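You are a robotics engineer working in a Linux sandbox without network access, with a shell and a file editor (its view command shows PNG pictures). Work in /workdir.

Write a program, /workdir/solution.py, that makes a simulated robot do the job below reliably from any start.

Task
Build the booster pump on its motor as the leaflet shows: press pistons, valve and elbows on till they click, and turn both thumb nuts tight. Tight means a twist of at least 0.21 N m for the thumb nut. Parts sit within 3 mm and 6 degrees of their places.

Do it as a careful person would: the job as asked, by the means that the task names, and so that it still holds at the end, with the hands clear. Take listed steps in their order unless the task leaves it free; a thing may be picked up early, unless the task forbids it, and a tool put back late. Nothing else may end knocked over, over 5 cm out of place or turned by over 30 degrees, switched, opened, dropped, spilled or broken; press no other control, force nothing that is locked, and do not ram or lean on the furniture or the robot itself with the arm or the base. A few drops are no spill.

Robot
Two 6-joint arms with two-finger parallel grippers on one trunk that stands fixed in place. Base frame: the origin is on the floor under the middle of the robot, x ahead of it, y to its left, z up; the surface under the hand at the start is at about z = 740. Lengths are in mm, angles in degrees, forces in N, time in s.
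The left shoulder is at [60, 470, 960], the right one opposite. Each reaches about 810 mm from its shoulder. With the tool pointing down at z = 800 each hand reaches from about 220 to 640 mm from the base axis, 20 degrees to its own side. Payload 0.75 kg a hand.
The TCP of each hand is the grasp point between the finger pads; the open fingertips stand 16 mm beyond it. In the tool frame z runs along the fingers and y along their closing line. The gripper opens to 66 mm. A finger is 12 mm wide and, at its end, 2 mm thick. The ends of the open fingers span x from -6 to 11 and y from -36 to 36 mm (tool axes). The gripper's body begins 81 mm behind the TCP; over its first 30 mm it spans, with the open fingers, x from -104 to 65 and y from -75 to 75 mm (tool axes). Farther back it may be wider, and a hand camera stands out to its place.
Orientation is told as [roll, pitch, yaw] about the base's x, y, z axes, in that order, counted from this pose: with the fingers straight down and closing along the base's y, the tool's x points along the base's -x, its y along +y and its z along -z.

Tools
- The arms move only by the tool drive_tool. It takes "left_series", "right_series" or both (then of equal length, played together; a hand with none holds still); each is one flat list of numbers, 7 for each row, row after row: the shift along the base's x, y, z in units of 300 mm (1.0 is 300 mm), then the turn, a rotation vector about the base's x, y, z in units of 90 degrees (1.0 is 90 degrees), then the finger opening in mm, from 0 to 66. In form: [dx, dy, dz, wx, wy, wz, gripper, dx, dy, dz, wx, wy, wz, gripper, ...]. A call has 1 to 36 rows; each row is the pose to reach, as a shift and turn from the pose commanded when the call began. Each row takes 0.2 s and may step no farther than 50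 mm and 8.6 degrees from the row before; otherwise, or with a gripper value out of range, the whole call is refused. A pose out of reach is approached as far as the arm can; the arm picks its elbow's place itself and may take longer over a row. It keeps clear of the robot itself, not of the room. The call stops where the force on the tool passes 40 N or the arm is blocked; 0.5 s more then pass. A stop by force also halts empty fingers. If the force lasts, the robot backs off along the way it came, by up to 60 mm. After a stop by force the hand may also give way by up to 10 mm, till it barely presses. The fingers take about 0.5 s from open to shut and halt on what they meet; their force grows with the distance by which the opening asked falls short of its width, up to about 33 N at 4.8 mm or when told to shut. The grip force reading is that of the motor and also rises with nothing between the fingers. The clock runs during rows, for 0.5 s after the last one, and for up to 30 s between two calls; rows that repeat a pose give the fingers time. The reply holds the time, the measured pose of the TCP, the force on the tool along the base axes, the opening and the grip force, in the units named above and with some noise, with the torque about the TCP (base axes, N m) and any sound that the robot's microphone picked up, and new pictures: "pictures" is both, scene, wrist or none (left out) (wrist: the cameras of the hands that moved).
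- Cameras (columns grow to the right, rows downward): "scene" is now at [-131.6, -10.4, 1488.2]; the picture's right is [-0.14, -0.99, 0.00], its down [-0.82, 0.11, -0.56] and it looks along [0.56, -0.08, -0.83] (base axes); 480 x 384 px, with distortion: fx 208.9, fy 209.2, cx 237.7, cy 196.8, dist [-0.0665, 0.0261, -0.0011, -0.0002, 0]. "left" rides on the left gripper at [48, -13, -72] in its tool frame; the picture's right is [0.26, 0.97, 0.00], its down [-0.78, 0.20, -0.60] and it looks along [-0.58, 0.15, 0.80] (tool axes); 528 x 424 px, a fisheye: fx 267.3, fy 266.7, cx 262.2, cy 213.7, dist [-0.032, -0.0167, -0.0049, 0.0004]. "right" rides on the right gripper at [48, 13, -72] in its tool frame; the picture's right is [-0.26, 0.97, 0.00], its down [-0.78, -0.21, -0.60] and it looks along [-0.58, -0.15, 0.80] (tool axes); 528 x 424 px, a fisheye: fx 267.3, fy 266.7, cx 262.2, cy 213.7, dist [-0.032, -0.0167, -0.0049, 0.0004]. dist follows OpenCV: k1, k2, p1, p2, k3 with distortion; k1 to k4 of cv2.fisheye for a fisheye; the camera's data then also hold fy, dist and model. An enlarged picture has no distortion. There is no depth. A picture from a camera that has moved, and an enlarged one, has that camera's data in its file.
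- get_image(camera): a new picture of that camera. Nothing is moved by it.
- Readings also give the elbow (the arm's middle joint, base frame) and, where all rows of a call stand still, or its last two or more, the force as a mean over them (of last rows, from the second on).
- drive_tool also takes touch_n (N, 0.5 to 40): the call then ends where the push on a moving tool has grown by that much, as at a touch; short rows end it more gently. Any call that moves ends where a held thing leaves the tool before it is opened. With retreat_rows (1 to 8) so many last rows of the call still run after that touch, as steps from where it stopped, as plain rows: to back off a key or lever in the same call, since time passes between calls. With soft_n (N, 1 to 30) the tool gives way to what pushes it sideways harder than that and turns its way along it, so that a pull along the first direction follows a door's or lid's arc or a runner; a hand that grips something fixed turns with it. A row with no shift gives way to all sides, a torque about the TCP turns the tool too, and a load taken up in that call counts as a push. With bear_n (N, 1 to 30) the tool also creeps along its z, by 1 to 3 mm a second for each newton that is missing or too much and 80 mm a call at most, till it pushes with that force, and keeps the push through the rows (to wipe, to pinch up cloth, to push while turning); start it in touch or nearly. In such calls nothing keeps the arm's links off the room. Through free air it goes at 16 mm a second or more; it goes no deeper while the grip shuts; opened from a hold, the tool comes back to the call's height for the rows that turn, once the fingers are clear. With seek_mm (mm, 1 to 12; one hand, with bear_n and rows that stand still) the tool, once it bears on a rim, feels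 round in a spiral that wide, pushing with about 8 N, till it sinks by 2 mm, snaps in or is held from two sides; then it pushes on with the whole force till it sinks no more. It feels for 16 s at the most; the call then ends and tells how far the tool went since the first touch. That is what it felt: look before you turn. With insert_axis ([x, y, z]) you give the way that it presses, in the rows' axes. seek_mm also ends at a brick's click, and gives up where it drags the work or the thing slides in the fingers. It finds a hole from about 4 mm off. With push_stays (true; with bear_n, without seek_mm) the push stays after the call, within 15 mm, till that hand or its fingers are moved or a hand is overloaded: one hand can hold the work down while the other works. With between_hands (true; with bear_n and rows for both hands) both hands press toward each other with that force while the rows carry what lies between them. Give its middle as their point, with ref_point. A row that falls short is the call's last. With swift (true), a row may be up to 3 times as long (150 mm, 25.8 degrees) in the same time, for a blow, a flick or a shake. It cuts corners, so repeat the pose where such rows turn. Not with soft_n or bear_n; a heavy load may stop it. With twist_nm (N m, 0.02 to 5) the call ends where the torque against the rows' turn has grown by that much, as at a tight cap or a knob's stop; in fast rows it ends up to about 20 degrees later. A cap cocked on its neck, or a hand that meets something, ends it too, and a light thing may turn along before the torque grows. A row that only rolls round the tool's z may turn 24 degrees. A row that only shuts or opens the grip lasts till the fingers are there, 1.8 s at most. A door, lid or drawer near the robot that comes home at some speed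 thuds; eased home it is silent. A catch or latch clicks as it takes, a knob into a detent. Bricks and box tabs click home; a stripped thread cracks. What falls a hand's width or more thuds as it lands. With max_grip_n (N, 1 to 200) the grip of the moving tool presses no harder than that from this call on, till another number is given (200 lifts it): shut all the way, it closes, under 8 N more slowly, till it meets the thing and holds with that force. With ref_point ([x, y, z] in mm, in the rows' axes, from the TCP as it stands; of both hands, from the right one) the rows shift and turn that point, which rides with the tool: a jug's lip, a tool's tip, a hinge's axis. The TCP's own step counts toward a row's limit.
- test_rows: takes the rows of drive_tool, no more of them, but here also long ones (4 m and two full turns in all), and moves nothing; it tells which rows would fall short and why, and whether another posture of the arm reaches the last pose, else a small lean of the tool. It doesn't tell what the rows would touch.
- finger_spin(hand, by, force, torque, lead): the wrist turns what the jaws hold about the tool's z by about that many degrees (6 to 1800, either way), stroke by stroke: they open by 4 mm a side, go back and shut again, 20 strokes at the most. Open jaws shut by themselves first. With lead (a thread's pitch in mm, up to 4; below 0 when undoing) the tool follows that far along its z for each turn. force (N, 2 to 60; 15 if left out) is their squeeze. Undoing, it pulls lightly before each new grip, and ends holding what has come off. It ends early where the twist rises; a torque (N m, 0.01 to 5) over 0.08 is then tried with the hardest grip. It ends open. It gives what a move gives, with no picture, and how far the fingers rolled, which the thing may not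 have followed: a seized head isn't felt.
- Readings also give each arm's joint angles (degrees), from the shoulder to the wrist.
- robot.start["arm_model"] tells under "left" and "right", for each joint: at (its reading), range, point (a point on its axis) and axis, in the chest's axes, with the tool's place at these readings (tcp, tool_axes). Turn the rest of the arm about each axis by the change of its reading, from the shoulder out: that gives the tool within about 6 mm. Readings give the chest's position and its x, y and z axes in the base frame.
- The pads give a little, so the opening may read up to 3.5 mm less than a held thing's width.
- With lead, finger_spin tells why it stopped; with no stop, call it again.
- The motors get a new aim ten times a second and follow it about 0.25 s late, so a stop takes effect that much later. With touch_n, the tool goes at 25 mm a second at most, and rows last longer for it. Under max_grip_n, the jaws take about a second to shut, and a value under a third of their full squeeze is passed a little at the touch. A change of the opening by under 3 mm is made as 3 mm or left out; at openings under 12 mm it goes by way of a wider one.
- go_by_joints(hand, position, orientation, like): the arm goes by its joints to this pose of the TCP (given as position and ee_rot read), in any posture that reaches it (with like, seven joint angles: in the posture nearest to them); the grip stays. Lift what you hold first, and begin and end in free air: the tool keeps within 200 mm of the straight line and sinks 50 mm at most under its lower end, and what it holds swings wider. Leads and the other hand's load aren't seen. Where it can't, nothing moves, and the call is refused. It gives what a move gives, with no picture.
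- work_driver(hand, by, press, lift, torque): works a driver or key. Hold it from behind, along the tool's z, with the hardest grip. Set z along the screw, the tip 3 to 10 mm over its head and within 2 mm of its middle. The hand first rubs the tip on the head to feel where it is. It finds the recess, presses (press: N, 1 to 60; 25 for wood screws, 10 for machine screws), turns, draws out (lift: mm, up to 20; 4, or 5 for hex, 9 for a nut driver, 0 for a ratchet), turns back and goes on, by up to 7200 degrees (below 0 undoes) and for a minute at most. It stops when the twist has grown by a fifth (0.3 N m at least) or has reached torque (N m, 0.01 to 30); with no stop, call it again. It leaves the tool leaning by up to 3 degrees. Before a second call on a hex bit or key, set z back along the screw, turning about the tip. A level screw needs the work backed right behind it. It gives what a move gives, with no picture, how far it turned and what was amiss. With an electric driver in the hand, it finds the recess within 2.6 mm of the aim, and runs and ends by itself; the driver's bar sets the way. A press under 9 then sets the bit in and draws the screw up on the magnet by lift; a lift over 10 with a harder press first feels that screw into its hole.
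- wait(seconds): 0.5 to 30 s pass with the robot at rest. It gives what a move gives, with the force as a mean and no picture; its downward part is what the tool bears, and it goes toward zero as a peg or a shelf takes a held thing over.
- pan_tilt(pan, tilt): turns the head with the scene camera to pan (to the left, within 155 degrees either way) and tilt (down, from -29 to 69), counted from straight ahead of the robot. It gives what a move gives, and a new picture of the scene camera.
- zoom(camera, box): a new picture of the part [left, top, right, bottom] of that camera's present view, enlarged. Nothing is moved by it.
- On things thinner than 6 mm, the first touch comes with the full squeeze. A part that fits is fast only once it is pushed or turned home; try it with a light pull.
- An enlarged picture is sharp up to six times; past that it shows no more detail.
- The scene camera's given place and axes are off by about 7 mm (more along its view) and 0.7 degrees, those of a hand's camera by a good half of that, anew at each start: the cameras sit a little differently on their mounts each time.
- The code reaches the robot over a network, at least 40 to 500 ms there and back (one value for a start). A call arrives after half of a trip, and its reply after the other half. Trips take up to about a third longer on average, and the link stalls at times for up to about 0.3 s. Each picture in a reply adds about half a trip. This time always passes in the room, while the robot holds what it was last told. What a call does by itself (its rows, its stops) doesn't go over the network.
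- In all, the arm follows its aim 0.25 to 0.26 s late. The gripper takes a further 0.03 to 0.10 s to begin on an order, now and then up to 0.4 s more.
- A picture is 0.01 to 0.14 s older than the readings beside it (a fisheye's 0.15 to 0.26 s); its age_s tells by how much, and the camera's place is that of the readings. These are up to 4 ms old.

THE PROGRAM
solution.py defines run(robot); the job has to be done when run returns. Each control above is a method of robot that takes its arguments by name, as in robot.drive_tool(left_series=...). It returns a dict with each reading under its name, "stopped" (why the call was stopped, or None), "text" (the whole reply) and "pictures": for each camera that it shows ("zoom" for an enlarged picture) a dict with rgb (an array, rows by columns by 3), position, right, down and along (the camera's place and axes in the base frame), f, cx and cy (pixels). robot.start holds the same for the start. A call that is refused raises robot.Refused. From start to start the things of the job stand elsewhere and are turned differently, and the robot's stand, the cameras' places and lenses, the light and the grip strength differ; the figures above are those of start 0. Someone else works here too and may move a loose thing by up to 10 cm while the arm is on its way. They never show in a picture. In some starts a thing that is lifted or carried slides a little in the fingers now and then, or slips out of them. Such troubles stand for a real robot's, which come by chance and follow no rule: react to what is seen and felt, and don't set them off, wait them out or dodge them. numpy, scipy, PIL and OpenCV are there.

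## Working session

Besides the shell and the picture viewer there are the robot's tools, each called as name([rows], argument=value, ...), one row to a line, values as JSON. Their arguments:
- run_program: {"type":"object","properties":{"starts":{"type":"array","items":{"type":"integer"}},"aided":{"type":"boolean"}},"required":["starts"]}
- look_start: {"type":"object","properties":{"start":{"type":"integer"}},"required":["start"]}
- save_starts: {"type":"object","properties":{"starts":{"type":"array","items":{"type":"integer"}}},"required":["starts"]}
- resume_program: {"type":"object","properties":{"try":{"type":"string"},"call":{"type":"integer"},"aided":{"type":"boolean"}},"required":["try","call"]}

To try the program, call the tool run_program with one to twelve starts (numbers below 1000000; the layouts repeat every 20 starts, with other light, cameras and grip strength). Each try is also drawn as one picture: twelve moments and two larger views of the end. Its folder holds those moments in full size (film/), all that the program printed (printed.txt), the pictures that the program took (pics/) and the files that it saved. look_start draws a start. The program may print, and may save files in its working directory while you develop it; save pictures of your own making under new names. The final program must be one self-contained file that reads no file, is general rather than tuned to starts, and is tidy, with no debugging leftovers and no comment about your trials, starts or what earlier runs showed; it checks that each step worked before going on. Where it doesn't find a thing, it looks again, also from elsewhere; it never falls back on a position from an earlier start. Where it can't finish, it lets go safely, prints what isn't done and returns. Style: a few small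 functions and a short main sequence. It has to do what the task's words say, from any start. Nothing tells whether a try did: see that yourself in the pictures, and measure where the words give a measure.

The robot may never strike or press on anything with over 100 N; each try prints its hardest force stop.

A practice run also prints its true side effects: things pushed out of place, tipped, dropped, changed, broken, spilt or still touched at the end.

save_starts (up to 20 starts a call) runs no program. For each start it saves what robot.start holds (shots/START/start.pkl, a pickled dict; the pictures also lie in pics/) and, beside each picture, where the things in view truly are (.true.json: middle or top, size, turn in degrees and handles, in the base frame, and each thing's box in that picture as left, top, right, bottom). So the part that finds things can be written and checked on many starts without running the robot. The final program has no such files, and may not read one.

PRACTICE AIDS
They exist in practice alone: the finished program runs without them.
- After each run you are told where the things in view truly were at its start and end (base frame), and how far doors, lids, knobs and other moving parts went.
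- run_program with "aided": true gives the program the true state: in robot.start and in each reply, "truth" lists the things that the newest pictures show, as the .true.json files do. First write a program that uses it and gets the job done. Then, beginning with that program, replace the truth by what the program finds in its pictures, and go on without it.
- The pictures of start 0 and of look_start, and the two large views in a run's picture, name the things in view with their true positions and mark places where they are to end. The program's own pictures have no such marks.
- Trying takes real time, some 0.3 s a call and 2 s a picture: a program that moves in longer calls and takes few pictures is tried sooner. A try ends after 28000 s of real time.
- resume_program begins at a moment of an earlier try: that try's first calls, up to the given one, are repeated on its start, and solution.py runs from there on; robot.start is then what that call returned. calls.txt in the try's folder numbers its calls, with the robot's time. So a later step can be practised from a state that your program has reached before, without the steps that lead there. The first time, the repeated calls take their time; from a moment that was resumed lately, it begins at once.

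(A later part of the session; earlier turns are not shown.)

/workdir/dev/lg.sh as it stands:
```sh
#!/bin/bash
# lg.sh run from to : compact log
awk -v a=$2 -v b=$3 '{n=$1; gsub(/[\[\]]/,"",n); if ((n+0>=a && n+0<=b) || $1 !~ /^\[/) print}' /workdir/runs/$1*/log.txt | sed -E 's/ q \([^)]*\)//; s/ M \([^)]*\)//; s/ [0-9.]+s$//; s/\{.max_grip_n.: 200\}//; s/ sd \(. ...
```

```bash
cd /workdir; dev/lg.sh 039_start21 170 215 200
```

```text
[170] L t268 diaphragm to (418.9 17.4 940.0) err (-0.0 0.2 0.2) rot (0.4 0.2 -0.3) F (5.5 -7.6 1.0) M -0.01 g 54.2 
[170] -- measure
[172]   fit p171 left  diaphragm     ok  sh 0.71 me 0.71 n 278 d (0.0 0.0 -0.1 -0.0 0.2 0.0)
[172]   fit p171 left  motor         ok  sh 0.86 me 0.85 n 167 d (0.1 0.0 0.4 -0.1 -0.0 0.0)
[172]   fit p172 right diaphragm     ok  sh 0.92 me 0.90 n 130 d (0.1 0.3 0.2 0.5 -0.3 -0.0)
[172]   fit p172 right motor         ok  sh 0.87 me 0.86 n 270 d (-0.2 0.0 -0.1 0.0 0.1 -0.1)
[173] L t271 diaphragm to (418.9 17.4 932.0) err (-0.5 0.6 0.9) rot (-0.3 0.3 0.3) F (5.1 -7.8 1.6) M 0.0 g 54.2 
[173] -- measure
[175]   fit p174 left  diaphragm     ok  sh 0.69 me 0.69 n 278 d (0.0 -0.0 -0.0 -0.1 0.0 0.1)
[175]   fit p174 left  motor         ok  sh 0.84 me 0.84 n 168 d (-0.1 0.1 0.1 -0.1 0.0 0.0)
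[175]   fit p175 right diaphragm     ok  sh 0.97 me 0.96 n 125 d (0.2 0.1 0.4 0.1 -0.1 -0.0)
[175]   fit p175 right motor         ok  sh 0.85 me 0.85 n 289 d (-0.3 -0.1 0.0 0.0 0.0 -0.0)
[175] -- enter
[176] L t273 diaphragm to (418.9 17.4 929.0) err (0.7 -1.0 4.1) rot (-0.3 -0.4 0.1) F (2.2 -4.0 0.4) M 0.03 g 54.2 
[177] L t274 diaphragm to (418.9 17.4 928.1) err (-0.4 1.1 4.5) rot (0.3 -0.1 -0.2) F (-0.6 -1.3 0.5) M -0.03 g 54.2 
[178] L t274 diaphragm to (418.9 17.4 927.7) err (-0.0 -0.6 2.2) rot (-0.2 -0.2 -0.3) F (0.9 -1.1 1.6) M 0.01 g 54.2 
[179] L t276 diaphragm to (418.9 17.4 927.0) err (-1.3 -0.3 -2.6) rot (0.1 0.4 -0.1) F (-2.6 3.4 0.0) M -0.04 g 54.2 
[180] L t276 diaphragm to (418.9 17.4 922.0) err (-0.4 -0.4 2.4) rot (0.0 0.1 0.1) F (-0.2 -1.0 6.8) M 0.01 g 54.2 
[181] L t277 diaphragm to (418.9 17.4 923.8) err (-0.7 0.7 -3.2) rot (0.6 0.4 0.0) F (-4.1 4.7 -2.1) M 0.0 g 54.2 
[181] -- measure
[183]   fit p182 left  diaphragm     ok  sh 0.67 me 0.67 n 273 d (0.1 0.0 -0.2 -0.0 0.4 0.1)
[183]   fit p182 left  motor         ok  sh 0.85 me 0.84 n 193 d (-0.1 0.6 -0.2 0.0 0.2 0.0)
[183]   fit p183 right diaphragm     ok  sh 0.93 me 0.91 n 118 d (-0.1 0.3 -0.1 0.2 -0.7 -0.0)
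[183]   fit p183 right motor         ok  sh 0.89 me 0.89 n 261 d (0.2 -0.2 0.1 0.0 -0.0 -0.1)
[183] GUIDED True diaphragm (0.5 -0.3 -4.8 -0.2 -0.7 0.0)
[183] -- slide
[184] L t280 diaphragm to (418.8 17.5 910.2) err (-0.2 -0.2 0.5) rot (0.4 0.2 -0.1) F (1.2 -4.0 3.1) M -0.03 g 54.2 
[185] L t281 diaphragm to (418.8 17.5 900.2) err (-0.6 -0.2 8.6) rot (-0.2 -0.3 -0.3) F (-3.8 2.8 13.2) M 0.04 g 54.2 
[185] -- press
[186] L t282 tips (418.6 17.1 905.7) F (-3.3 3.7 4.8) M -0.01 g 54.2 
[187] L t282 tips (417.6 17.8 899.3) F (4.0 -5.2 3.4) M -0.08 g 54.2 
[188] L t283 tips (418.3 17.8 888.9) F (6.1 -7.3 6.6) M -0.04 g 54.2 
[189] L t284 tips (418.3 17.5 888.2) F (3.6 -4.3 13.0) M -0.02 g 54.2 
[190] L t285 tips (418.5 17.5 887.6) F (4.5 -5.5 3.9) M -0.06 g 54.2 
[190] -- line_up
[191] L t287 diaphragm to (418.8 17.5 940.0) err (-5.6 7.2 -26.0) rot (2.8 2.5 0.3) F (-10.8 14.2 -3.5) M -0.08 g 54.2 
[192] L t288 diaphragm to (418.8 17.5 940.0) err (6.2 2.9 -7.7) rot (-0.0 0.4 1.6) F (0.5 1.9 -12.9) M 0.14 g 53.9 
[193] L t289 diaphragm to (418.8 17.5 940.0) err (1.3 -0.1 -7.0) rot (-0.2 1.1 -0.2) F (0.7 0.4 -20.7) M -0.01 g 53.9 
[194] L t289 diaphragm to (418.8 17.5 940.0) err (-0.9 -0.2 -6.6) rot (0.0 1.2 -0.6) F (4.2 -3.4 -19.9) M -0.05 g 53.6 
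[195] L t290 diaphragm to (418.8 17.5 940.0) err (-1.1 0.1 -6.0) rot (0.2 1.2 -0.3) F (3.6 -2.9 -21.5) M -0.11 g 53.6 
[195] -- measure
[197]   fit p196 left  diaphragm     BAD sh 0.19 me 0.18 n 277 d (1.1 -0.7 0.2 -0.1 -1.2 0.2)
[197]   fit p196 left  motor         BAD sh 0.11 me 0.11 n 147 d (0.3 0.1 -0.0 0.0 -0.0 -0.0)
[197]   fit p197 right diaphragm     BAD sh 0.17 me 0.17 n 127 d (-0.5 0.1 -0.1 -0.9 0.8 0.2)
[197]   fit p197 right motor         BAD sh 0.21 me 0.19 n 286 d (0.6 -0.8 0.0 -0.0 -0.1 -0.1)
[198]   fit p198 left  diaphragm     BAD sh 0.29 me 0.25 n 277 d (-0.7 1.2 -1.6 2.4 -5.1 -3.1)
[199]   fit p199 left  diaphragm     ok  sh 0.54 me 0.51 n 269 d (-1.2 0.2 -1.4 -0.6 -23.5 3.0)
[200] L t295 diaphragm to (418.8 17.5 932.0) err (-0.0 -1.2 -0.5) rot (-0.4 0.6 0.1) F (7.5 -9.3 -3.9) M 0.24 g 53.6 
[200] -- measure
[202]   fit p201 left  diaphragm     BAD sh 0.10 me 0.09 n 277 d (0.0 -0.1 -0.2 -0.1 0.6 -0.1)
[202]   fit p201 left  motor         BAD sh 0.19 me 0.19 n 248 d (-0.0 0.8 -0.0 0.1 0.0 0.0)
[202]   fit p202 right diaphragm     BAD sh 0.22 me 0.18 n 175 d (-0.3 -1.2 -2.3 0.2 -1.2 -0.1)
[202]   fit p202 right motor         BAD sh 0.34 me 0.26 n 260 d (-1.5 1.6 0.2 0.1 0.1 0.2)
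[203]   fit p203 left  diaphragm     BAD sh 0.21 me 0.20 n 278 d (0.3 0.8 -0.9 0.3 -2.2 -0.1)
[204]   fit p204 left  diaphragm     BAD sh 0.29 me 0.26 n 249 d (5.0 3.7 -2.2 -8.0 -16.5 2.3)
[204] PRINT Trouble: the diaphragm is not to be seen in the fingers.
[204] -- stand_back
[205] L t299 diaphragm to (419.6 15.9 962.2) err (-7.0 4.7 -26.5) rot (2.5 2.0 -0.7) F (6.3 -6.4 -27.0) M -0.08 g 53.6 
[206] R t304 Fingers to (380.0 -470.0 990.0) err (-0.6 -2.1 3.8) rot (-0.4 -0.8 -0.4) F (3.5 -0.2 0.3) M -0.02 g 66.0 
[206] -- put_down
[207]   fit p207 left  diaphragm     ok  sh 0.63 me 0.59 n 252 d (-3.8 1.4 5.9 -0.4 -22.7 2.9)
[207] PRINT Trouble: there is no place to put the diaphragm down.
[207] -- stand_back
[208] STOPPED stopped in row 4 (left hand): the arm was blocked; the commanded pose is now the measured one
[208] L t306 diaphragm to (408.5 22.4 971.6) err (-6.8 0.1 -29.9) rot (1.7 2.2 1.2) F (1.5 -2.7 -12.5) M 0.03 g 53.6 
[208] PRINT Trouble: the left arm was stopped.
[208] -- stand_back
[209] STOPPED stopped in row 6 (left hand): the arm was blocked; the commanded pose is now the measured one
[209] L t307 diaphragm to (401.6 22.5 971.6) err (4.1 -7.2 -7.0) rot (-0.8 -1.9 0.4) F (1.8 -1.4 1.5) M 0.04 g 0.0 
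[209] PRINT Trouble: the left arm was stopped.
[209] -- stand_back
[210] L t309 diaphragm to (405.7 15.3 994.6) err (1.3 -1.6 61.6) rot (-6.0 -5.3 0.4) F (-0.4 -0.9 -2.6) M 0.01 g 0.0 
[210] -- put_down
[210] PRINT Trouble: the diaphragm slipped out of the fingers.
[210] -- find
[211] L t315 Fingers to (380.0 470.0 990.0) err (1.2 -0.4 12.6) rot (0.2 -1.1 -0.2) F (2.7 0.1 0.6) M 0.01 g 66.0 
```

```bash
cd /workdir; dev/lg.sh 039_start46 174 200 200 | cut -c1-150
```

```text
[175]   fit p174 left  diaphragm     ok  sh 0.75 me 0.75 n 273 d (0.1 -0.0 -0.0 0.0 0.0 -0.0)
[175]   fit p174 left  motor         ok  sh 0.85 me 0.84 n 205 d (-0.4 0.5 -0.2 0.0 0.0 0.0)
[175]   fit p175 right diaphragm     ok  sh 0.78 me 0.77 n 86 d (-0.1 0.2 -0.1 -0.1 0.1 0.0)
[175]   fit p175 right motor         ok  sh 0.75 me 0.75 n 269 d (0.1 -0.0 0.1 -0.0 0.0 -0.0)
[175] -- enter
[176] L t248 diaphragm to (515.9 -36.4 927.6) err (0.3 -0.8 5.7) rot (-0.2 -0.1 -0.1) F (-4.7 5.3 -0.7) M 0.0 g 54.0 
[177] L t249 diaphragm to (515.9 -36.4 928.0) err (0.4 -0.2 1.1) rot (-0.0 0.0 0.3) F (-0.3 -0.2 0.4) M -0.01 g 54.0 
[178] L t250 diaphragm to (515.9 -36.4 926.7) err (0.6 0.2 0.2) rot (0.2 0.1 0.2) F (-0.6 1.0 0.6) M -0.01 g 54.0 
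[179] L t250 diaphragm to (515.9 -36.4 924.4) err (0.3 1.4 -2.3) rot (0.9 0.4 0.2) F (-4.2 4.7 0.5) M -0.03 g 54.0 
[180] L t251 diaphragm to (515.9 -36.4 919.6) err (-0.5 0.6 -1.3) rot (0.9 0.8 -0.1) F (-2.3 4.7 0.7) M 0.01 g 54.0 
[180] -- measure
[182]   fit p181 left  diaphragm     ok  sh 0.71 me 0.70 n 259 d (0.2 -0.1 -0.1 0.1 -0.6 -0.1)
[182]   fit p181 left  motor         ok  sh 0.89 me 0.89 n 194 d (0.1 -0.1 -0.3 0.0 -0.0 0.0)
[182]   fit p182 right diaphragm     ok  sh 0.68 me 0.67 n 80 d (-0.2 0.2 0.0 -0.1 0.1 0.1)
[182]   fit p182 right motor         ok  sh 0.80 me 0.79 n 246 d (0.0 -0.1 0.1 0.0 0.0 -0.1)
[182] GUIDED True diaphragm (-0.6 -0.1 -5.9 0.2 0.7 -0.3)
[182] -- slide
[183] L t253 diaphragm to (515.9 -36.4 909.0) err (0.8 -0.1 2.1) rot (-0.1 -0.3 0.2) F (-0.8 0.4 2.2) M 0.03 g 54.0 
[184] L t254 diaphragm to (515.9 -36.4 899.0) err (1.6 -0.4 9.3) rot (-0.4 -0.7 0.2) F (-6.6 8.0 12.1) M 0.19 g 54.0 
[184] -- press
[185] L t255 tips (521.0 -39.8 904.6) F (-1.4 2.8 5.5) M 0.14 g 54.0 
[186] L t255 tips (519.9 -38.6 898.5) F (0.6 -0.1 1.6) M 0.0 g 54.0 
[187] L t256 tips (519.8 -38.5 888.2) F (7.4 -8.4 10.7) M 0.07 g 54.0 
[188] L t257 tips (519.9 -38.5 887.6) F (0.3 -1.2 9.3) M -0.01 g 54.0 
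[189] L t258 tips (519.9 -38.7 887.2) F (2.4 -2.6 2.5) M 0.07 g 54.0 
[189] -- line_up
[190] L t259 diaphragm to (515.9 -36.4 939.9) err (-1.0 0.8 -19.7) rot (1.4 1.4 -0.0) F (0.7 -1.3 -2.4) M 0.0 g 54.0 
[191] L t260 diaphragm to (515.9 -36.4 939.9) err (1.5 0.1 2.1) rot (0.5 -0.0 -0.0) F (1.7 -1.3 -2.9) M -0.02 g 54.0 
[191] -- measure
[193]   fit p192 left  diaphragm     ok  sh 0.79 me 0.73 n 277 d (0.4 -0.3 0.1 -0.2 -6.6 -0.9)
[193]   fit p192 left  motor         ok  sh 0.92 me 0.90 n 202 d (-0.0 -0.2 1.0 0.0 -0.0 -0.2)
[193]   fit p193 right diaphragm     ok  sh 0.84 me 0.83 n 101 d (0.2 0.0 0.5 -0.0 0.1 -0.0)
[193]   fit p193 right motor         ok  sh 0.69 me 0.66 n 275 d (-0.7 -0.2 0.0 -0.0 0.0 0.0)
[194] L t262 diaphragm to (516.0 -36.5 931.9) err (0.4 0.4 14.8) rot (-1.2 -0.9 0.2) F (-4.9 6.6 -0.6) M -0.05 g 54.0 
[195] L t263 diaphragm to (516.0 -36.5 931.9) err (-0.3 0.3 0.2) rot (-0.2 -0.1 0.0) F (-2.3 3.4 -0.5) M 0.03 g 54.0 
[195] -- measure
[197]   fit p196 left  diaphragm     ok  sh 0.74 me 0.73 n 277 d (-0.2 0.0 -0.0 0.0 -0.1 -0.0)
[197]   fit p196 left  motor         ok  sh 0.81 me 0.80 n 210 d (-0.9 0.4 -0.3 -0.0 0.1 -0.1)
[197]   fit p197 right diaphragm     ok  sh 0.90 me 0.88 n 101 d (-0.3 0.2 -0.5 -0.1 0.1 -0.0)
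[197]   fit p197 right motor         ok  sh 0.68 me 0.67 n 266 d (-0.0 -0.2 -0.0 -0.0 0.0 -0.1)
[197] -- enter
[198] L t264 diaphragm to (515.8 -36.4 928.2) err (0.7 -0.8 1.5) rot (-0.2 -0.2 0.0) F (-2.6 2.9 -0.1) M 0.02 g 54.0 
[199] L t265 diaphragm to (515.8 -36.4 926.9) err (-0.2 -0.0 -0.7) rot (0.1 0.1 -0.0) F (0.1 0.4 -0.4) M -0.03 g 54.0 
[200] L t266 diaphragm to (515.8 -36.4 923.7) err (-0.6 0.9 -2.6) rot (0.4 0.3 -0.0) F (2.5 -3.5 -0.6) M 0.02 g 54.0 
```

```bash
cd /workdir; for r in 037_start20 037_start26 037_start29 036_start0 036_start5 036_start8; do echo == $r; awk '/-- slide|-- press/{p=1} /-- let_go|-- line_up|-- close_on|-- pick|PRINT/{p=0} p' runs/$r/log.txt | grep -E "diaphragm to|gasket to|valve plate to|head to|housing to" | cut -c1-140 | head -24; done
```

```text
== 037_start20
[137] L t232 n2 drive housing to (403.5 15.6 908.8) err (-0.8 0.5 -7.8) rot (0.8 0.6 -0.1) F (5.8 -6.6 -0.6) M 0.0 g 55.3 q (54 42 52 -2 78 
[138] L t233 n1 drive housing to (403.5 15.6 898.8) err (-0.8 0.3 -7.2) rot (0.6 0.6 -0.2) F (3.1 -4.7 0.0) M -0.02 g 55.3 q (54 42 54 -2 76
[139] L t234 n1 drive housing to (403.5 15.6 888.8) err (-0.6 0.4 -4.5) rot (0.4 0.5 -0.3) F (2.8 -3.5 1.0) M 0.01 g 55.3 q (54 42 55 -2 74 
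[140] L t235 n1 drive housing to (403.5 15.6 878.8) err (-0.9 0.3 -2.6) rot (0.2 0.4 -0.2) F (2.5 -3.1 0.3) M 0.01 g 55.3 q (54 42 57 -2 72 
[141] L t236 n2 drive housing to (403.5 15.6 868.8) err (-0.5 -0.2 1.9) rot (-0.1 0.1 -0.1) F (-0.2 -1.1 0.0) M 0.01 g 55.3 q (54 42 58 -2 7
[142] L t237 n2 drive housing to (403.5 15.6 859.2) err (-0.4 -0.3 2.6) rot (-0.1 0.1 -0.3) F (0.9 -1.2 0.6) M 0.01 g 55.3 q (54 42 59 -2 70
[143] L t238 n2 drive housing to (403.5 15.6 854.0) err (-0.2 -0.9 2.4) rot (-0.1 0.1 -0.3) F (0.7 -1.0 0.9) M 0.02 g 55.3 q (54 43 59 -2 69
[144] L t239 n1 drive housing to (403.5 15.6 851.0) err (-0.6 0.2 1.7) rot (-0.0 0.2 -0.3) F (1.1 -0.4 0.4) M 0.06 g 55.3 q (54 43 60 -2 68 
[145] L t240 n1 drive housing to (403.5 15.6 848.0) err (-0.2 -0.3 3.9) rot (-0.2 0.0 -0.5) F (0.8 0.1 7.6) M -0.03 g 55.3 q (54 43 60 -2 68
[183] L t286 n2 diaphragm to (403.5 15.5 908.4) err (-0.6 -0.3 -0.2) rot (0.1 -0.2 -0.2) F (-0.3 -0.5 1.7) M -0.01 g 54.5 q (54 41 53 -1 77 
[184] L t287 n2 diaphragm to (403.5 15.5 898.4) err (-1.2 0.1 0.3) rot (0.2 0.2 -0.2) F (0.5 -0.4 0.2) M 0.0 g 54.5 q (54 42 54 -1 75 23) 
[185] L t288 n2 diaphragm to (403.5 15.5 888.4) err (-0.9 0.4 0.6) rot (0.2 0.1 -0.3) F (0.1 -0.9 1.3) M 0.01 g 54.5 q (54 42 56 -1 73 23) 
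[186] L t289 n2 diaphragm to (403.5 15.5 881.5) err (-1.0 0.2 -0.7) rot (0.3 0.1 -0.3) F (1.5 -0.7 1.9) M -0.02 g 54.5 q (54 42 57 -1 72 24)
[187] L t290 n1 diaphragm to (403.5 15.5 878.5) err (-0.8 0.4 -0.8) rot (0.3 0.2 -0.3) F (-0.2 0.1 1.4) M -0.01 g 54.5 q (54 43 57 -1 72 23)
[188] L t291 n1 diaphragm to (403.5 15.5 875.5) err (-0.5 -0.1 -1.1) rot (0.3 0.1 -0.3) F (0.0 -0.1 4.7) M -0.01 g 54.5 q (54 43 57 -1 71 23
[412] L t570 n2 valve plate to (403.6 15.8 910.1) err (0.9 -0.0 -6.2) rot (0.3 0.3 -0.2) F (5.1 -6.7 -0.3) M 0.02 g 54.5 q (54 41 53 -1 77 1
[413] L t570 n1 valve plate to (403.6 15.8 900.1) err (0.4 -0.2 -4.9) rot (0.1 0.3 -0.3) F (3.0 -3.9 1.0) M 0.03 g 54.5 q (54 41 55 -1 75 16
[414] L t571 n1 valve plate to (403.6 15.8 890.1) err (0.7 -0.4 -1.6) rot (-0.1 0.1 -0.4) F (2.1 -2.8 0.6) M 0.03 g 54.5 q (54 42 56 -1 73 1
[415] L t572 n1 valve plate to (403.6 15.8 883.1) err (0.9 0.4 -1.8) rot (-0.2 0.0 0.1) F (1.0 -3.0 0.9) M 0.04 g 54.5 q (54 42 57 -1 72 16)
[416] L t573 n1 valve plate to (403.6 15.8 879.7) err (0.8 -0.0 0.2) rot (-0.3 -0.1 -0.0) F (1.3 -2.3 1.0) M 0.02 g 54.5 q (54 42 57 -1 71 1
[417] L t574 n1 valve plate to (403.6 15.8 876.7) err (0.8 0.5 0.3) rot (-0.3 -0.1 -0.1) F (1.8 -1.2 1.2) M 0.03 g 54.5 q (54 42 58 -1 71 16
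[418] L t575 n1 valve plate to (403.6 15.8 873.7) err (0.9 0.0 2.0) rot (-0.4 -0.3 -0.1) F (-0.1 -2.3 1.6) M 0.03 g 54.5 q (54 42 58 -1 70 1
[419] L t576 n1 valve plate to (403.6 15.8 870.7) err (0.9 -0.2 4.4) rot (-0.5 -0.4 -0.1) F (-0.5 -0.1 3.4) M 0.01 g 54.5 q (54 41 58 -1 70 
[420] L t578 n2 valve plate to (403.6 15.8 867.7) err (0.9 -0.3 7.3) rot (-0.5 -0.4 -0.1) F (-2.1 3.0 7.8) M -0.01 g 54.5 q (54 41 59 -1 70 
== 037_start26
[161] L t261 n2 drive housing to (516.7 -36.7 905.7) err (-0.6 0.3 -2.3) rot (0.5 0.1 -0.3) F (1.5 -3.1 -0.2) M 0.0 g 55.1 q (50 45 54 -8 40
[162] L t263 n2 drive housing to (516.7 -36.7 895.7) err (-0.6 0.4 -1.9) rot (0.4 0.2 -0.3) F (0.3 0.5 0.1) M -0.02 g 55.1 q (50 46 55 -8 39
[163] L t264 n2 drive housing to (516.7 -36.7 885.7) err (-0.6 0.8 -2.3) rot (0.4 0.2 -0.4) F (0.5 -1.0 -0.2) M 0.05 g 55.1 q (50 46 57 -7 3
[164] L t265 n2 drive housing to (516.7 -36.7 875.7) err (-0.5 1.1 -1.8) rot (0.3 0.3 -0.2) F (0.2 -1.1 1.2) M 0.04 g 55.1 q (50 47 57 -8 36
[165] L t266 n2 drive housing to (516.7 -36.7 865.7) err (0.0 0.5 -2.4) rot (0.4 0.4 -0.1) F (0.4 -1.1 0.1) M 0.05 g 55.1 q (50 48 58 -8 35 
[166] L t267 n1 drive housing to (516.7 -36.7 859.7) err (-0.1 0.6 -0.4) rot (0.4 0.4 -0.2) F (0.6 -0.8 0.6) M 0.04 g 55.1 q (50 48 58 -8 34
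[167] L t268 n1 drive housing to (516.7 -36.7 855.7) err (0.1 0.6 -1.0) rot (0.4 0.3 -0.1) F (-0.3 -0.6 0.8) M 0.01 g 55.1 q (50 48 58 -8 33
[168] L t269 n1 drive housing to (516.7 -36.7 852.7) err (0.5 0.4 -0.0) rot (0.3 0.2 -0.1) F (-1.4 1.7 3.1) M 0.02 g 55.1 q (50 49 58 -9 33 
[169] L t270 n1 drive housing to (516.7 -36.7 849.7) err (0.7 -0.0 2.6) rot (-0.0 0.2 0.1) F (-4.4 4.6 10.4) M -0.11 g 55.1 q (50 49 59 -9 3
[206] L t318 n2 diaphragm to (516.8 -36.9 909.1) err (0.0 -0.7 5.5) rot (-0.4 -0.2 0.2) F (-1.1 1.3 4.3) M 0.12 g 54.0 q (52 47 49 -14 46 24
[207] L t319 n3 diaphragm to (516.8 -36.9 899.1) err (0.7 -1.1 8.2) rot (-0.9 -0.1 0.3) F (-7.9 10.2 10.0) M 0.2 g 54.0 q (52 48 50 -14 44 2
[413] L t593 n2 valve plate to (516.8 -36.8 909.1) err (-0.7 0.4 -2.1) rot (0.3 0.4 -0.1) F (2.5 -4.2 0.6) M 0.05 g 53.3 q (53 48 48 -20 48 
[414] L t595 n2 valve plate to (516.8 -36.8 899.1) err (-0.6 0.7 0.0) rot (0.3 0.2 -0.0) F (0.2 -0.4 1.1) M 0.07 g 53.3 q (53 48 50 -21 46 3
[415] L t596 n2 valve plate to (516.8 -36.8 889.1) err (-0.9 0.8 -0.9) rot (0.7 0.3 0.1) F (0.7 -0.4 0.7) M 0.03 g 53.3 q (53 49 50 -22 45 3
[416] L t597 n2 valve plate to (516.8 -36.8 882.0) err (-0.9 0.6 -0.7) rot (0.5 0.1 -0.2) F (1.5 -0.5 -0.2) M 0.02 g 53.3 q (53 49 51 -22 44
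[417] L t598 n1 valve plate to (516.8 -36.8 878.4) err (-0.7 0.6 0.3) rot (0.5 0.1 -0.1) F (0.7 -0.2 1.3) M 0.03 g 53.3 q (53 49 52 -22 43 3
[418] L t599 n1 valve plate to (516.8 -36.8 875.4) err (-0.1 0.3 0.0) rot (0.5 0.1 -0.1) F (0.0 -0.5 1.3) M 0.01 g 53.3 q (53 50 52 -22 43 3
[419] L t600 n1 valve plate to (516.8 -36.8 872.4) err (-0.0 -0.1 2.7) rot (0.2 0.2 0.1) F (-2.3 2.0 6.4) M 0.0 g 53.3 q (53 50 52 -22 43 38
[500] L t710 n2 head gasket to (516.7 -36.9 909.0) err (0.3 0.7 -0.1) rot (0.5 -0.0 -0.1) F (-2.3 0.0 6.6) M 0.21 g 4.1 q (57 55 36 -28 57 3
[501] L t711 n2 head gasket to (516.7 -36.9 899.9) err (0.6 0.7 7.3) rot (0.6 -0.4 -0.1) F (-11.1 11.4 8.7) M 0.13 g 4.1 q (58 55 37 -29 56 
[518] L t738 n2 head gasket to (486.9 113.1 748.3) err (0.2 1.4 -1.3) rot (-0.1 0.2 0.2) F (-0.9 3.4 2.8) M -0.09 g 4.1 q (62 62 72 -80 67 1
[519] L t739 n1 head gasket to (486.9 113.1 744.3) err (0.5 0.9 3.8) rot (0.6 0.2 0.1) F (-4.4 5.4 7.9) M -0.41 g 4.1 q (62 62 71 -80 67 126
[538] L t773 n5 head gasket to (486.3 114.2 784.9) err (-1.8 2.1 -8.7) rot (1.1 0.6 -0.2) F (2.5 -4.0 -2.7) M -0.1 g 4.1 q (55 50 73 -50 54 
[540] L t776 n12 head gasket to (485.6 114.9 914.8) err (-0.3 -0.2 -3.3) rot (0.0 0.6 -0.3) F (1.3 -1.8 -1.9) M -0.06 g 4.1 q (55 38 67 -42 
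== 037_start29
[133] L t191 n2 drive housing to (429.2 -33.8 907.4) err (-0.8 -0.4 0.7) rot (0.3 0.1 -0.1) F (0.1 0.5 0.4) M -0.05 g 54.6 q (42 50 47 41 74
[134] L t192 n2 drive housing to (429.2 -33.8 897.4) err (-0.8 -0.0 1.0) rot (0.3 0.1 -0.0) F (-0.4 -0.5 0.1) M -0.08 g 54.6 q (42 50 49 41 
[135] L t193 n2 drive housing to (429.2 -33.8 887.4) err (-0.6 0.2 0.1) rot (0.4 0.2 0.0) F (-1.0 1.7 0.2) M -0.06 g 54.6 q (42 51 50 41 71 
[136] L t194 n2 drive housing to (429.2 -33.8 877.4) err (-0.4 0.5 0.5) rot (0.3 -0.0 0.0) F (0.0 -0.6 -0.2) M -0.09 g 54.6 q (42 51 51 42 7
[137] L t195 n2 drive housing to (429.2 -33.8 867.4) err (-0.5 0.5 -0.5) rot (0.3 -0.0 0.1) F (-1.7 0.8 -0.2) M -0.03 g 54.6 q (42 52 52 42 
[138] L t196 n2 drive housing to (429.2 -33.8 859.9) err (-0.2 0.9 1.0) rot (0.2 -0.0 0.0) F (1.1 -0.3 1.0) M -0.09 g 54.6 q (41 52 52 42 69
[139] L t197 n1 drive housing to (429.2 -33.8 855.4) err (-0.2 0.6 1.2) rot (0.3 0.1 0.1) F (1.0 -0.1 0.7) M -0.06 g 54.6 q (41 53 52 43 68 
[140] L t198 n1 drive housing to (429.2 -33.8 852.4) err (-0.1 0.7 0.9) rot (0.3 -0.0 0.2) F (0.7 -1.0 0.9) M -0.1 g 54.6 q (41 53 53 43 68 
[141] L t198 n1 drive housing to (429.2 -33.8 849.4) err (-0.0 0.2 3.6) rot (-0.0 0.1 0.3) F (0.1 1.5 5.2) M -0.07 g 54.6 q (41 53 53 43 68 
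[142] L t200 n2 drive housing to (429.2 -33.8 846.4) err (0.3 -0.4 6.7) rot (-0.2 0.2 0.5) F (0.3 0.8 6.9) M -0.11 g 54.6 q (41 53 53 43 67 
[184] L t241 n2 diaphragm to (429.4 -34.1 908.1) err (-1.1 -0.4 1.1) rot (0.1 -0.2 -0.2) F (1.2 -1.6 2.0) M -0.05 g 54.2 q (43 51 45 34 75 -
[185] L t242 n2 diaphragm to (429.4 -34.1 898.1) err (-0.7 -0.1 3.3) rot (0.0 -0.5 -0.0) F (2.1 -0.8 1.1) M -0.1 g 54.2 q (43 51 47 35 73 -8
[186] L t243 n2 diaphragm to (429.4 -34.1 888.1) err (-0.8 0.1 3.4) rot (0.1 -0.5 0.1) F (1.3 -1.5 1.2) M -0.08 g 54.2 q (43 51 48 35 72 -83
[187] L t244 n2 diaphragm to (429.4 -34.1 881.4) err (-0.8 0.1 3.9) rot (-0.0 -0.5 -0.1) F (1.9 -1.4 1.5) M -0.05 g 54.2 q (43 51 48 35 71 -
[188] L t245 n2 diaphragm to (429.4 -34.1 877.8) err (-0.6 0.3 3.1) rot (-0.2 -0.4 -0.0) F (2.4 -2.0 2.0) M -0.11 g 54.2 q (43 52 49 36 70 -
[189] L t246 n2 diaphragm to (429.4 -34.1 874.8) err (-0.6 0.3 3.8) rot (-0.3 -0.3 -0.1) F (-0.9 2.2 1.4) M -0.11 g 54.2 q (43 52 49 36 70 -
[190] L t247 n2 diaphragm to (429.4 -34.1 871.8) err (0.0 -0.4 6.3) rot (-0.7 -0.4 -0.1) F (-3.3 3.8 3.7) M 0.07 g 54.2 q (43 52 49 36 70 -8
[419] L t487 n2 valve plate to (429.3 -34.4 906.3) err (0.3 -0.7 3.0) rot (-0.2 -0.4 -0.1) F (0.2 0.0 0.3) M -0.05 g 54.6 q (42 50 48 40 73 
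[420] L t488 n2 valve plate to (429.3 -34.4 896.3) err (0.0 -0.3 2.0) rot (-0.2 -0.4 -0.1) F (-0.5 -1.2 1.3) M -0.06 g 54.6 q (42 50 49 41 7
[421] L t489 n2 valve plate to (429.3 -34.4 886.3) err (-0.2 0.5 2.3) rot (-0.2 -0.7 -0.1) F (0.6 -0.2 1.2) M -0.05 g 54.6 q (42 50 51 41 71
[422] L t490 n2 valve plate to (429.3 -34.4 879.2) err (0.1 0.9 2.8) rot (-0.0 -0.5 -0.1) F (-2.9 1.7 1.0) M -0.01 g 54.6 q (42 51 51 41 70 
[423] L t491 n2 valve plate to (429.3 -34.4 875.4) err (0.4 0.7 1.6) rot (-0.1 -0.6 -0.2) F (-3.5 2.9 -0.4) M 0.09 g 54.6 q (42 51 51 41 70 
[424] L t492 n1 valve plate to (429.3 -34.4 872.4) err (0.6 0.9 3.2) rot (-0.3 -0.7 -0.1) F (1.3 0.0 1.7) M -0.04 g 54.6 q (41 51 52 41 69 -
[425] L t493 n2 valve plate to (429.3 -34.4 869.4) err (1.3 -0.2 6.4) rot (-0.5 -0.7 0.2) F (-3.1 4.9 4.9) M -0.07 g 54.6 q (41 51 52 42 69 
== 036_start0
[123] L t239 n2 drive housing to (404.0 14.9 909.5) err (0.5 -0.9 -0.8) rot (0.4 0.2 -0.1) F (0.9 -1.0 1.8) M 0.03 g 55.1 q (54 41 52 -2 77 
[124] L t241 n2 drive housing to (404.0 14.9 899.5) err (0.4 -0.9 0.0) rot (0.2 0.4 -0.0) F (2.4 -2.6 0.7) M -0.06 g 55.1 q (54 41 54 -2 76 
[125] L t242 n2 drive housing to (404.0 14.9 889.5) err (0.5 -1.0 1.0) rot (0.0 -0.0 -0.1) F (0.2 -1.3 1.6) M -0.05 g 55.1 q (54 41 56 -2 73
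[126] L t243 n2 drive housing to (404.0 14.9 879.5) err (0.6 -1.0 3.6) rot (-0.0 -0.3 -0.0) F (-1.8 2.0 1.5) M -0.06 g 55.1 q (54 41 57 -2 7
[127] L t245 n3 drive housing to (404.0 14.9 869.5) err (0.4 -1.1 5.4) rot (-0.1 -0.3 0.0) F (-2.0 1.8 2.0) M -0.03 g 55.1 q (54 41 58 -2 70
[128] L t246 n3 drive housing to (404.0 14.9 859.5) err (0.4 -1.0 5.4) rot (-0.2 -0.2 0.0) F (-2.0 1.3 2.4) M 0.03 g 55.1 q (54 42 59 -2 69 
[129] L t247 n2 drive housing to (404.0 14.9 852.7) err (0.4 -1.0 4.8) rot (-0.2 -0.2 -0.0) F (-1.7 1.0 2.6) M -0.04 g 55.1 q (54 42 60 -2 6
[130] L t249 n2 drive housing to (404.0 14.9 849.6) err (0.3 -1.1 4.7) rot (-0.2 -0.1 -0.0) F (-3.3 3.4 2.0) M 0.0 g 55.1 q (54 42 60 -2 67 
[131] L t250 n2 drive housing to (404.0 14.9 846.6) err (0.7 -1.2 5.7) rot (-0.2 -0.2 -0.0) F (-1.2 1.0 12.1) M 0.0 g 55.1 q (54 43 60 -2 67
[173] L t306 n2 diaphragm to (403.9 14.7 910.2) err (-0.6 -1.0 -3.0) rot (0.3 0.4 0.0) F (4.1 -5.9 0.0) M -0.01 g 54.3 q (54 41 55 -1 75 24)
[174] L t308 n2 diaphragm to (403.9 14.7 900.2) err (-1.1 -0.5 -4.3) rot (0.2 0.3 -0.1) F (3.5 -4.7 0.0) M -0.03 g 54.3 q (54 41 57 -1 73 24
[175] L t309 n1 diaphragm to (403.9 14.7 890.2) err (-0.7 -1.3 -0.6) rot (-0.4 0.1 0.1) F (0.6 -0.5 0.8) M 0.01 g 54.3 q (54 41 58 -1 71 24)
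[176] L t310 n2 diaphragm to (403.9 14.7 883.2) err (-0.5 -1.1 2.7) rot (-0.2 0.1 0.0) F (-0.5 1.3 2.7) M -0.02 g 54.3 q (54 41 58 -1 70 24)
[177] L t311 n2 diaphragm to (403.9 14.7 878.2) err (-0.3 -1.2 2.7) rot (-0.4 0.1 -0.0) F (-0.1 0.0 1.3) M -0.02 g 54.3 q (54 41 59 -1 69 24
[178] L t312 n1 diaphragm to (403.9 14.7 875.2) err (-0.1 -1.0 3.6) rot (-0.2 0.1 -0.0) F (-0.3 1.4 2.8) M 0.0 g 54.3 q (54 41 59 -1 69 24) 
[179] L t314 n2 diaphragm to (403.9 14.7 872.2) err (0.1 -1.0 3.4) rot (-0.4 0.1 0.0) F (-0.3 -0.7 2.7) M 0.02 g 54.3 q (54 42 60 -1 69 24) 
[371] L t594 n2 valve plate to (404.0 14.8 911.7) err (0.5 -1.0 2.7) rot (-0.0 0.0 -0.1) F (1.1 -2.9 0.9) M 0.01 g 54.7 q (54 41 52 -1 77 16
[372] L t596 n2 valve plate to (404.0 14.8 901.7) err (0.2 -0.9 -0.3) rot (0.0 -0.2 -0.5) F (0.2 -0.7 0.6) M 0.01 g 54.7 q (54 41 55 -1 74 1
[373] L t597 n2 valve plate to (404.0 14.8 891.7) err (0.1 -0.1 0.8) rot (0.0 -0.2 -0.6) F (1.1 -2.2 1.1) M 0.03 g 54.7 q (54 41 56 -1 73 16
[374] L t598 n2 valve plate to (404.0 14.8 882.6) err (0.3 -0.5 3.2) rot (-0.1 -0.2 -0.6) F (0.5 -0.3 5.4) M -0.02 g 54.7 q (54 41 57 -1 72 
[375] L t600 n2 valve plate to (404.0 14.8 876.8) err (0.5 -1.0 7.6) rot (-0.5 -0.3 -0.4) F (-3.0 1.3 13.4) M -0.01 g 54.3 q (54 41 58 -1 71
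== 036_start5
[136] L t205 n2 drive housing to (524.3 -0.2 912.3) err (-0.8 -0.3 -7.1) rot (0.3 0.2 -0.0) F (5.2 -4.7 -1.3) M -0.08 g 54.7 q (39 47 51 30 
[137] L t206 n1 drive housing to (524.3 -0.2 902.3) err (-0.8 0.3 -5.2) rot (0.3 -0.1 0.0) F (2.9 -2.6 -0.4) M -0.1 g 54.7 q (39 47 52 30 52
[138] L t206 n1 drive housing to (524.3 -0.2 892.3) err (-1.5 1.3 -4.3) rot (0.1 -0.2 0.1) F (3.4 -3.0 -0.5) M -0.06 g 54.7 q (39 47 54 31 5
[139] L t208 n2 drive housing to (524.3 -0.2 882.3) err (-1.1 1.1 -0.2) rot (0.3 -0.1 0.2) F (-6.1 3.8 -1.1) M 0.01 g 54.7 q (39 47 55 31 49
[140] L t208 n2 drive housing to (524.3 -0.2 872.3) err (-0.4 0.6 0.6) rot (0.3 -0.5 -0.1) F (-1.6 -0.2 0.9) M -0.05 g 54.7 q (39 48 55 32 4
[141] L t210 n2 drive housing to (524.3 -0.2 862.3) err (-0.6 0.5 1.8) rot (0.2 -0.7 -0.2) F (-0.3 -0.3 0.1) M -0.05 g 54.7 q (39 48 56 33 4
[142] L t211 n2 drive housing to (524.3 -0.2 856.0) err (-0.7 0.8 -0.4) rot (0.4 -0.3 -0.2) F (-1.5 2.4 -0.5) M -0.08 g 54.7 q (39 49 56 33 
[143] L t211 n1 drive housing to (524.3 -0.2 853.0) err (-0.4 0.1 1.5) rot (0.2 -0.5 -0.0) F (-0.4 0.9 1.1) M -0.1 g 54.7 q (39 49 56 33 46 
[144] L t212 n1 drive housing to (524.3 -0.2 850.0) err (-0.6 0.4 2.9) rot (0.1 -0.5 -0.1) F (0.2 -0.4 2.3) M -0.11 g 54.7 q (39 49 57 34 46
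[145] L t213 n1 drive housing to (524.3 -0.2 847.0) err (-0.5 0.2 5.6) rot (-0.0 -0.6 -0.2) F (-1.2 1.4 4.8) M -0.27 g 54.7 q (39 49 57 34 4
[146] L t214 n2 drive housing to (524.3 -0.2 844.0) err (-0.4 -0.4 8.5) rot (-0.3 -0.6 -0.1) F (-4.5 5.3 8.5) M -0.27 g 54.7 q (39 49 57 34 
[182] L t253 n2 diaphragm to (524.3 -0.4 908.2) err (-0.7 1.3 -7.3) rot (0.8 0.4 -0.0) F (4.3 -3.7 -0.4) M -0.03 g 54.4 q (39 47 54 30 51 -6
[183] L t254 n1 diaphragm to (524.3 -0.4 898.2) err (-0.5 -0.2 -2.3) rot (0.3 -0.2 -0.1) F (1.1 -1.4 1.4) M -0.07 g 54.4 q (39 47 55 30 49 -
[184] L t255 n2 diaphragm to (524.3 -0.4 888.9) err (-0.2 0.1 2.5) rot (-0.1 -0.2 -0.0) F (-0.5 -0.4 3.1) M -0.09 g 54.4 q (39 47 56 31 48 -
[185] L t256 n2 diaphragm to (524.3 -0.4 881.9) err (-0.2 0.1 3.4) rot (0.1 -0.4 -0.1) F (-1.3 0.6 2.4) M -0.06 g 54.4 q (39 47 56 31 47 -65
[186] L t257 n2 diaphragm to (524.3 -0.4 878.0) err (-0.8 1.1 1.0) rot (0.3 -0.4 0.0) F (0.7 -0.1 0.9) M -0.06 g 54.4 q (39 47 57 32 46 -65)
[187] L t258 n1 diaphragm to (524.3 -0.4 875.0) err (-0.4 1.0 2.8) rot (0.1 -0.5 0.1) F (0.5 -0.6 3.7) M -0.09 g 54.4 q (39 47 57 32 46 -66)
[387] L t490 n2 valve plate to (524.1 0.1 911.8) err (0.0 0.7 -7.5) rot (0.4 0.4 0.1) F (1.6 -0.3 0.7) M 0.0 g 54.4 q (39 47 50 30 53 -61) 
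[388] L t491 n1 valve plate to (524.1 0.1 901.8) err (-0.2 0.5 -6.0) rot (0.2 -0.2 -0.1) F (1.7 -0.4 0.6) M -0.04 g 54.4 q (39 47 52 31 51 -
[389] L t491 n1 valve plate to (524.1 0.1 891.8) err (-0.3 0.7 -3.4) rot (0.1 -0.5 -0.2) F (2.4 -0.4 -0.3) M -0.04 g 54.4 q (39 47 54 31 50 
[390] L t492 n1 valve plate to (524.1 0.1 884.9) err (-0.4 0.4 0.3) rot (-0.3 -0.8 -0.2) F (0.9 -0.7 2.8) M -0.07 g 54.4 q (39 47 55 32 49 -
[391] L t493 n1 valve plate to (524.1 0.1 879.6) err (-0.4 0.3 1.4) rot (-0.2 -0.8 -0.3) F (-1.2 1.8 3.0) M -0.1 g 54.4 q (39 48 55 32 48 -6
[392] L t494 n1 valve plate to (524.1 0.1 876.3) err (-0.4 0.4 1.0) rot (-0.3 -0.8 -0.2) F (-0.3 0.2 1.2) M -0.08 g 54.4 q (39 48 55 33 48 -
[393] L t495 n1 valve plate to (524.1 0.1 873.3) err (-0.5 0.4 2.3) rot (-0.4 -0.8 -0.2) F (0.0 -0.1 2.3) M -0.1 g 54.4 q (39 48 56 33 47 -6
== 036_start8
[134] L t216 n2 drive housing to (393.1 -70.8 911.8) err (-0.5 0.5 -9.3) rot (0.9 0.5 0.3) F (3.5 -7.0 -0.4) M 0.02 g 55.0 q (65 47 46 -23 6
[135] L t217 n1 drive housing to (393.1 -70.8 901.8) err (-0.8 0.7 -9.8) rot (0.8 0.4 0.1) F (1.4 -4.8 0.1) M -0.01 g 54.8 q (65 47 48 -23 6
[136] L t218 n1 drive housing to (393.1 -70.8 891.8) err (-0.5 0.6 -6.2) rot (0.4 0.3 0.2) F (1.1 -3.2 0.2) M 0.01 g 54.8 q (65 47 50 -23 63
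[137] L t219 n1 drive housing to (393.1 -70.8 881.8) err (-0.5 0.6 -2.0) rot (0.2 0.1 0.4) F (-0.3 -1.3 0.4) M 0.03 g 54.8 q (65 47 51 -24 6
[138] L t220 n2 drive housing to (393.1 -70.8 871.8) err (-1.1 -0.2 -1.2) rot (-0.2 0.2 -0.0) F (-0.1 -1.6 0.0) M 0.07 g 54.8 q (65 47 53 -2
[139] L t221 n2 drive housing to (393.1 -70.8 862.1) err (-1.0 -0.7 0.3) rot (-0.3 -0.0 0.0) F (-0.5 -0.1 0.6) M 0.03 g 54.8 q (65 48 54 -24
[140] L t222 n1 drive housing to (393.1 -70.8 856.6) err (-1.2 -0.4 0.4) rot (-0.2 0.1 -0.0) F (0.2 -0.2 0.0) M 0.0 g 54.8 q (65 48 54 -24 5
[141] L t223 n1 drive housing to (393.1 -70.8 853.6) err (-1.0 -0.7 0.3) rot (-0.3 -0.0 -0.0) F (0.5 -1.2 -0.4) M 0.03 g 54.8 q (65 48 54 -2
[142] L t224 n1 drive housing to (393.1 -70.8 850.6) err (-0.7 -0.6 1.8) rot (-0.3 -0.1 -0.1) F (-1.0 0.6 2.6) M -0.02 g 54.8 q (65 48 55 -2
[143] L t225 n1 drive housing to (393.1 -70.8 847.6) err (-0.4 -0.8 4.3) rot (-0.3 -0.4 -0.2) F (-3.1 1.5 10.8) M -0.02 g 54.8 q (65 48 55 -
[176] L t272 n2 diaphragm to (393.1 -71.0 912.0) err (-0.6 -0.6 -0.9) rot (0.2 0.3 0.1) F (0.5 -3.7 1.4) M 0.01 g 53.0 q (64 44 53 -20 60 37
[177] L t273 n2 diaphragm to (393.1 -71.0 902.0) err (-0.8 -0.8 1.6) rot (-0.2 0.1 0.0) F (-3.0 2.0 4.0) M 0.09 g 53.0 q (64 44 55 -20 58 38
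[178] L t274 n2 diaphragm to (393.1 -71.0 892.0) err (-0.8 -1.0 3.9) rot (-0.3 -0.0 0.1) F (-2.7 3.1 4.5) M 0.02 g 53.0 q (64 44 55 -21 57 3
[179] L t276 n2 diaphragm to (393.1 -71.0 882.8) err (-0.8 -0.7 2.5) rot (-0.3 0.0 -0.0) F (0.7 -0.1 1.0) M 0.06 g 53.0 q (64 45 57 -21 55 3
[180] L t277 n2 diaphragm to (393.1 -71.0 878.8) err (-0.5 -0.2 1.3) rot (-0.3 -0.0 0.0) F (1.0 -0.3 1.1) M -0.01 g 53.0 q (64 45 57 -21 54 
[181] L t278 n1 diaphragm to (393.1 -71.0 875.8) err (-0.4 -0.4 1.8) rot (-0.1 0.0 0.1) F (0.1 -1.5 1.2) M 0.02 g 53.0 q (64 45 57 -21 54 39
[367] L t506 n2 valve plate to (393.0 -71.0 912.1) err (-0.6 0.0 -1.3) rot (0.4 0.3 0.0) F (2.2 -4.4 0.0) M 0.07 g 55.0 q (67 46 49 -31 66 5
[368] L t508 n2 valve plate to (393.0 -71.0 902.1) err (-0.4 -0.1 0.8) rot (0.1 0.2 0.0) F (-0.4 -1.0 1.3) M 0.02 g 55.0 q (67 46 51 -31 64 
[369] L t509 n2 valve plate to (393.0 -71.0 892.1) err (-0.4 -0.3 1.9) rot (-0.0 0.1 0.0) F (0.7 -0.5 0.6) M 0.02 g 55.0 q (67 46 52 -32 62 
[370] L t510 n2 valve plate to (393.0 -71.0 882.2) err (-0.5 -0.4 3.1) rot (0.2 0.1 -0.0) F (-1.9 0.9 1.3) M -0.02 g 55.0 q (67 47 52 -32 62
[371] L t511 n2 valve plate to (393.0 -71.0 876.6) err (-0.2 -0.1 7.1) rot (0.2 -0.4 -0.2) F (-4.3 3.3 10.1) M 0.14 g 55.0 q (67 47 53 -33 6
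[599] L t789 n2 head gasket to (393.0 -71.0 910.3) err (-0.5 0.9 -8.5) rot (0.8 0.5 -0.1) F (2.4 -6.6 -0.1) M -0.01 g 5.5 q (62 46 50 -18 67
[600] L t790 n1 head gasket to (393.0 -71.0 906.2) err (-0.0 0.8 -7.7) rot (0.3 0.2 0.1) F (1.6 -4.2 1.4) M 0.01 g 5.5 q (62 45 51 -19 66 39
[601] L t791 n1 head gasket to (393.0 -71.0 903.2) err (-0.0 0.7 -5.0) rot (0.3 0.2 0.0) F (-0.4 -1.2 0.6) M -0.02 g 5.5 q (62 45 51 -19 66 
```

```bash
cd /workdir; ls runs/039_start52 | grep -v "^fit_" | head -20; grep -nE "==== step|PRINT|STOPPED|SEAT|felt|GUIDED|-- (pick|put_down|line_up|close_on)" runs/039_start52/log.txt | cut -c1-150 | sed -n 14,60p
```

```text
calls.txt
film
film.png
fits.pkl
log.txt
pics
printed.txt
replies.pkl
solution.py
state_0.pkl
state_1.pkl
state_2.pkl
state_3.pkl
226:[118] -- pick
237:[127] -- put_down
256:[144] -- pick
276:[162] -- line_up
300:[175] GUIDED True drive housing (0.3 -0.8 -7.2 0.4 -1.3 0.1)
320:[191] felt True
328:[193] SEAT drive housing (0.8 0.3 0.7 0.2 0.2 0.0)
334:[193] ==== step 3 diaphragm t323
362:[195] -- pick
373:[204] -- put_down
390:[218] -- pick
415:[240] -- line_up
438:[259] GUIDED False diaphragm (-0.9 -0.1 -0.6 -0.3 0.0 -0.0)
440:[260] -- line_up
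461:[277] GUIDED False diaphragm (-0.4 0.4 -0.5 0.2 -0.6 -0.1)
463:[278] -- line_up
487:[298] GUIDED False diaphragm (-0.6 1.2 -0.9 0.5 -0.3 0.1)
489:[299] -- line_up
518:[324] GUIDED False diaphragm (-0.1 -0.6 -0.6 -0.1 -0.3 -0.1)
520:[325] -- line_up
545:[346] GUIDED False diaphragm (0.7 -0.6 -0.9 0.3 -0.6 0.0)
547:[347] -- line_up
570:[366] GUIDED False diaphragm (-1.9 1.1 -1.1 0.8 -0.6 0.0)
572:[367] PRINT Trouble: the diaphragm does not go on.
576:[369] -- put_down
593:[383] -- pick
620:[407] -- line_up
641:[423] GUIDED True diaphragm (-0.4 0.4 -5.1 0.0 -0.8 0.0)
643:[424] STOPPED stopped in row 2 (right hand): the held thing left the tool; the commanded pose is now the measured one
645:[424] PRINT Trouble: the diaphragm slipped out of the fingers.
661:[488] PRINT Trouble: the left arm was stopped.
669:[494] PRINT Trouble: the right arm was stopped.
677:[499] PRINT FAILED at step 3 diaphragm
```

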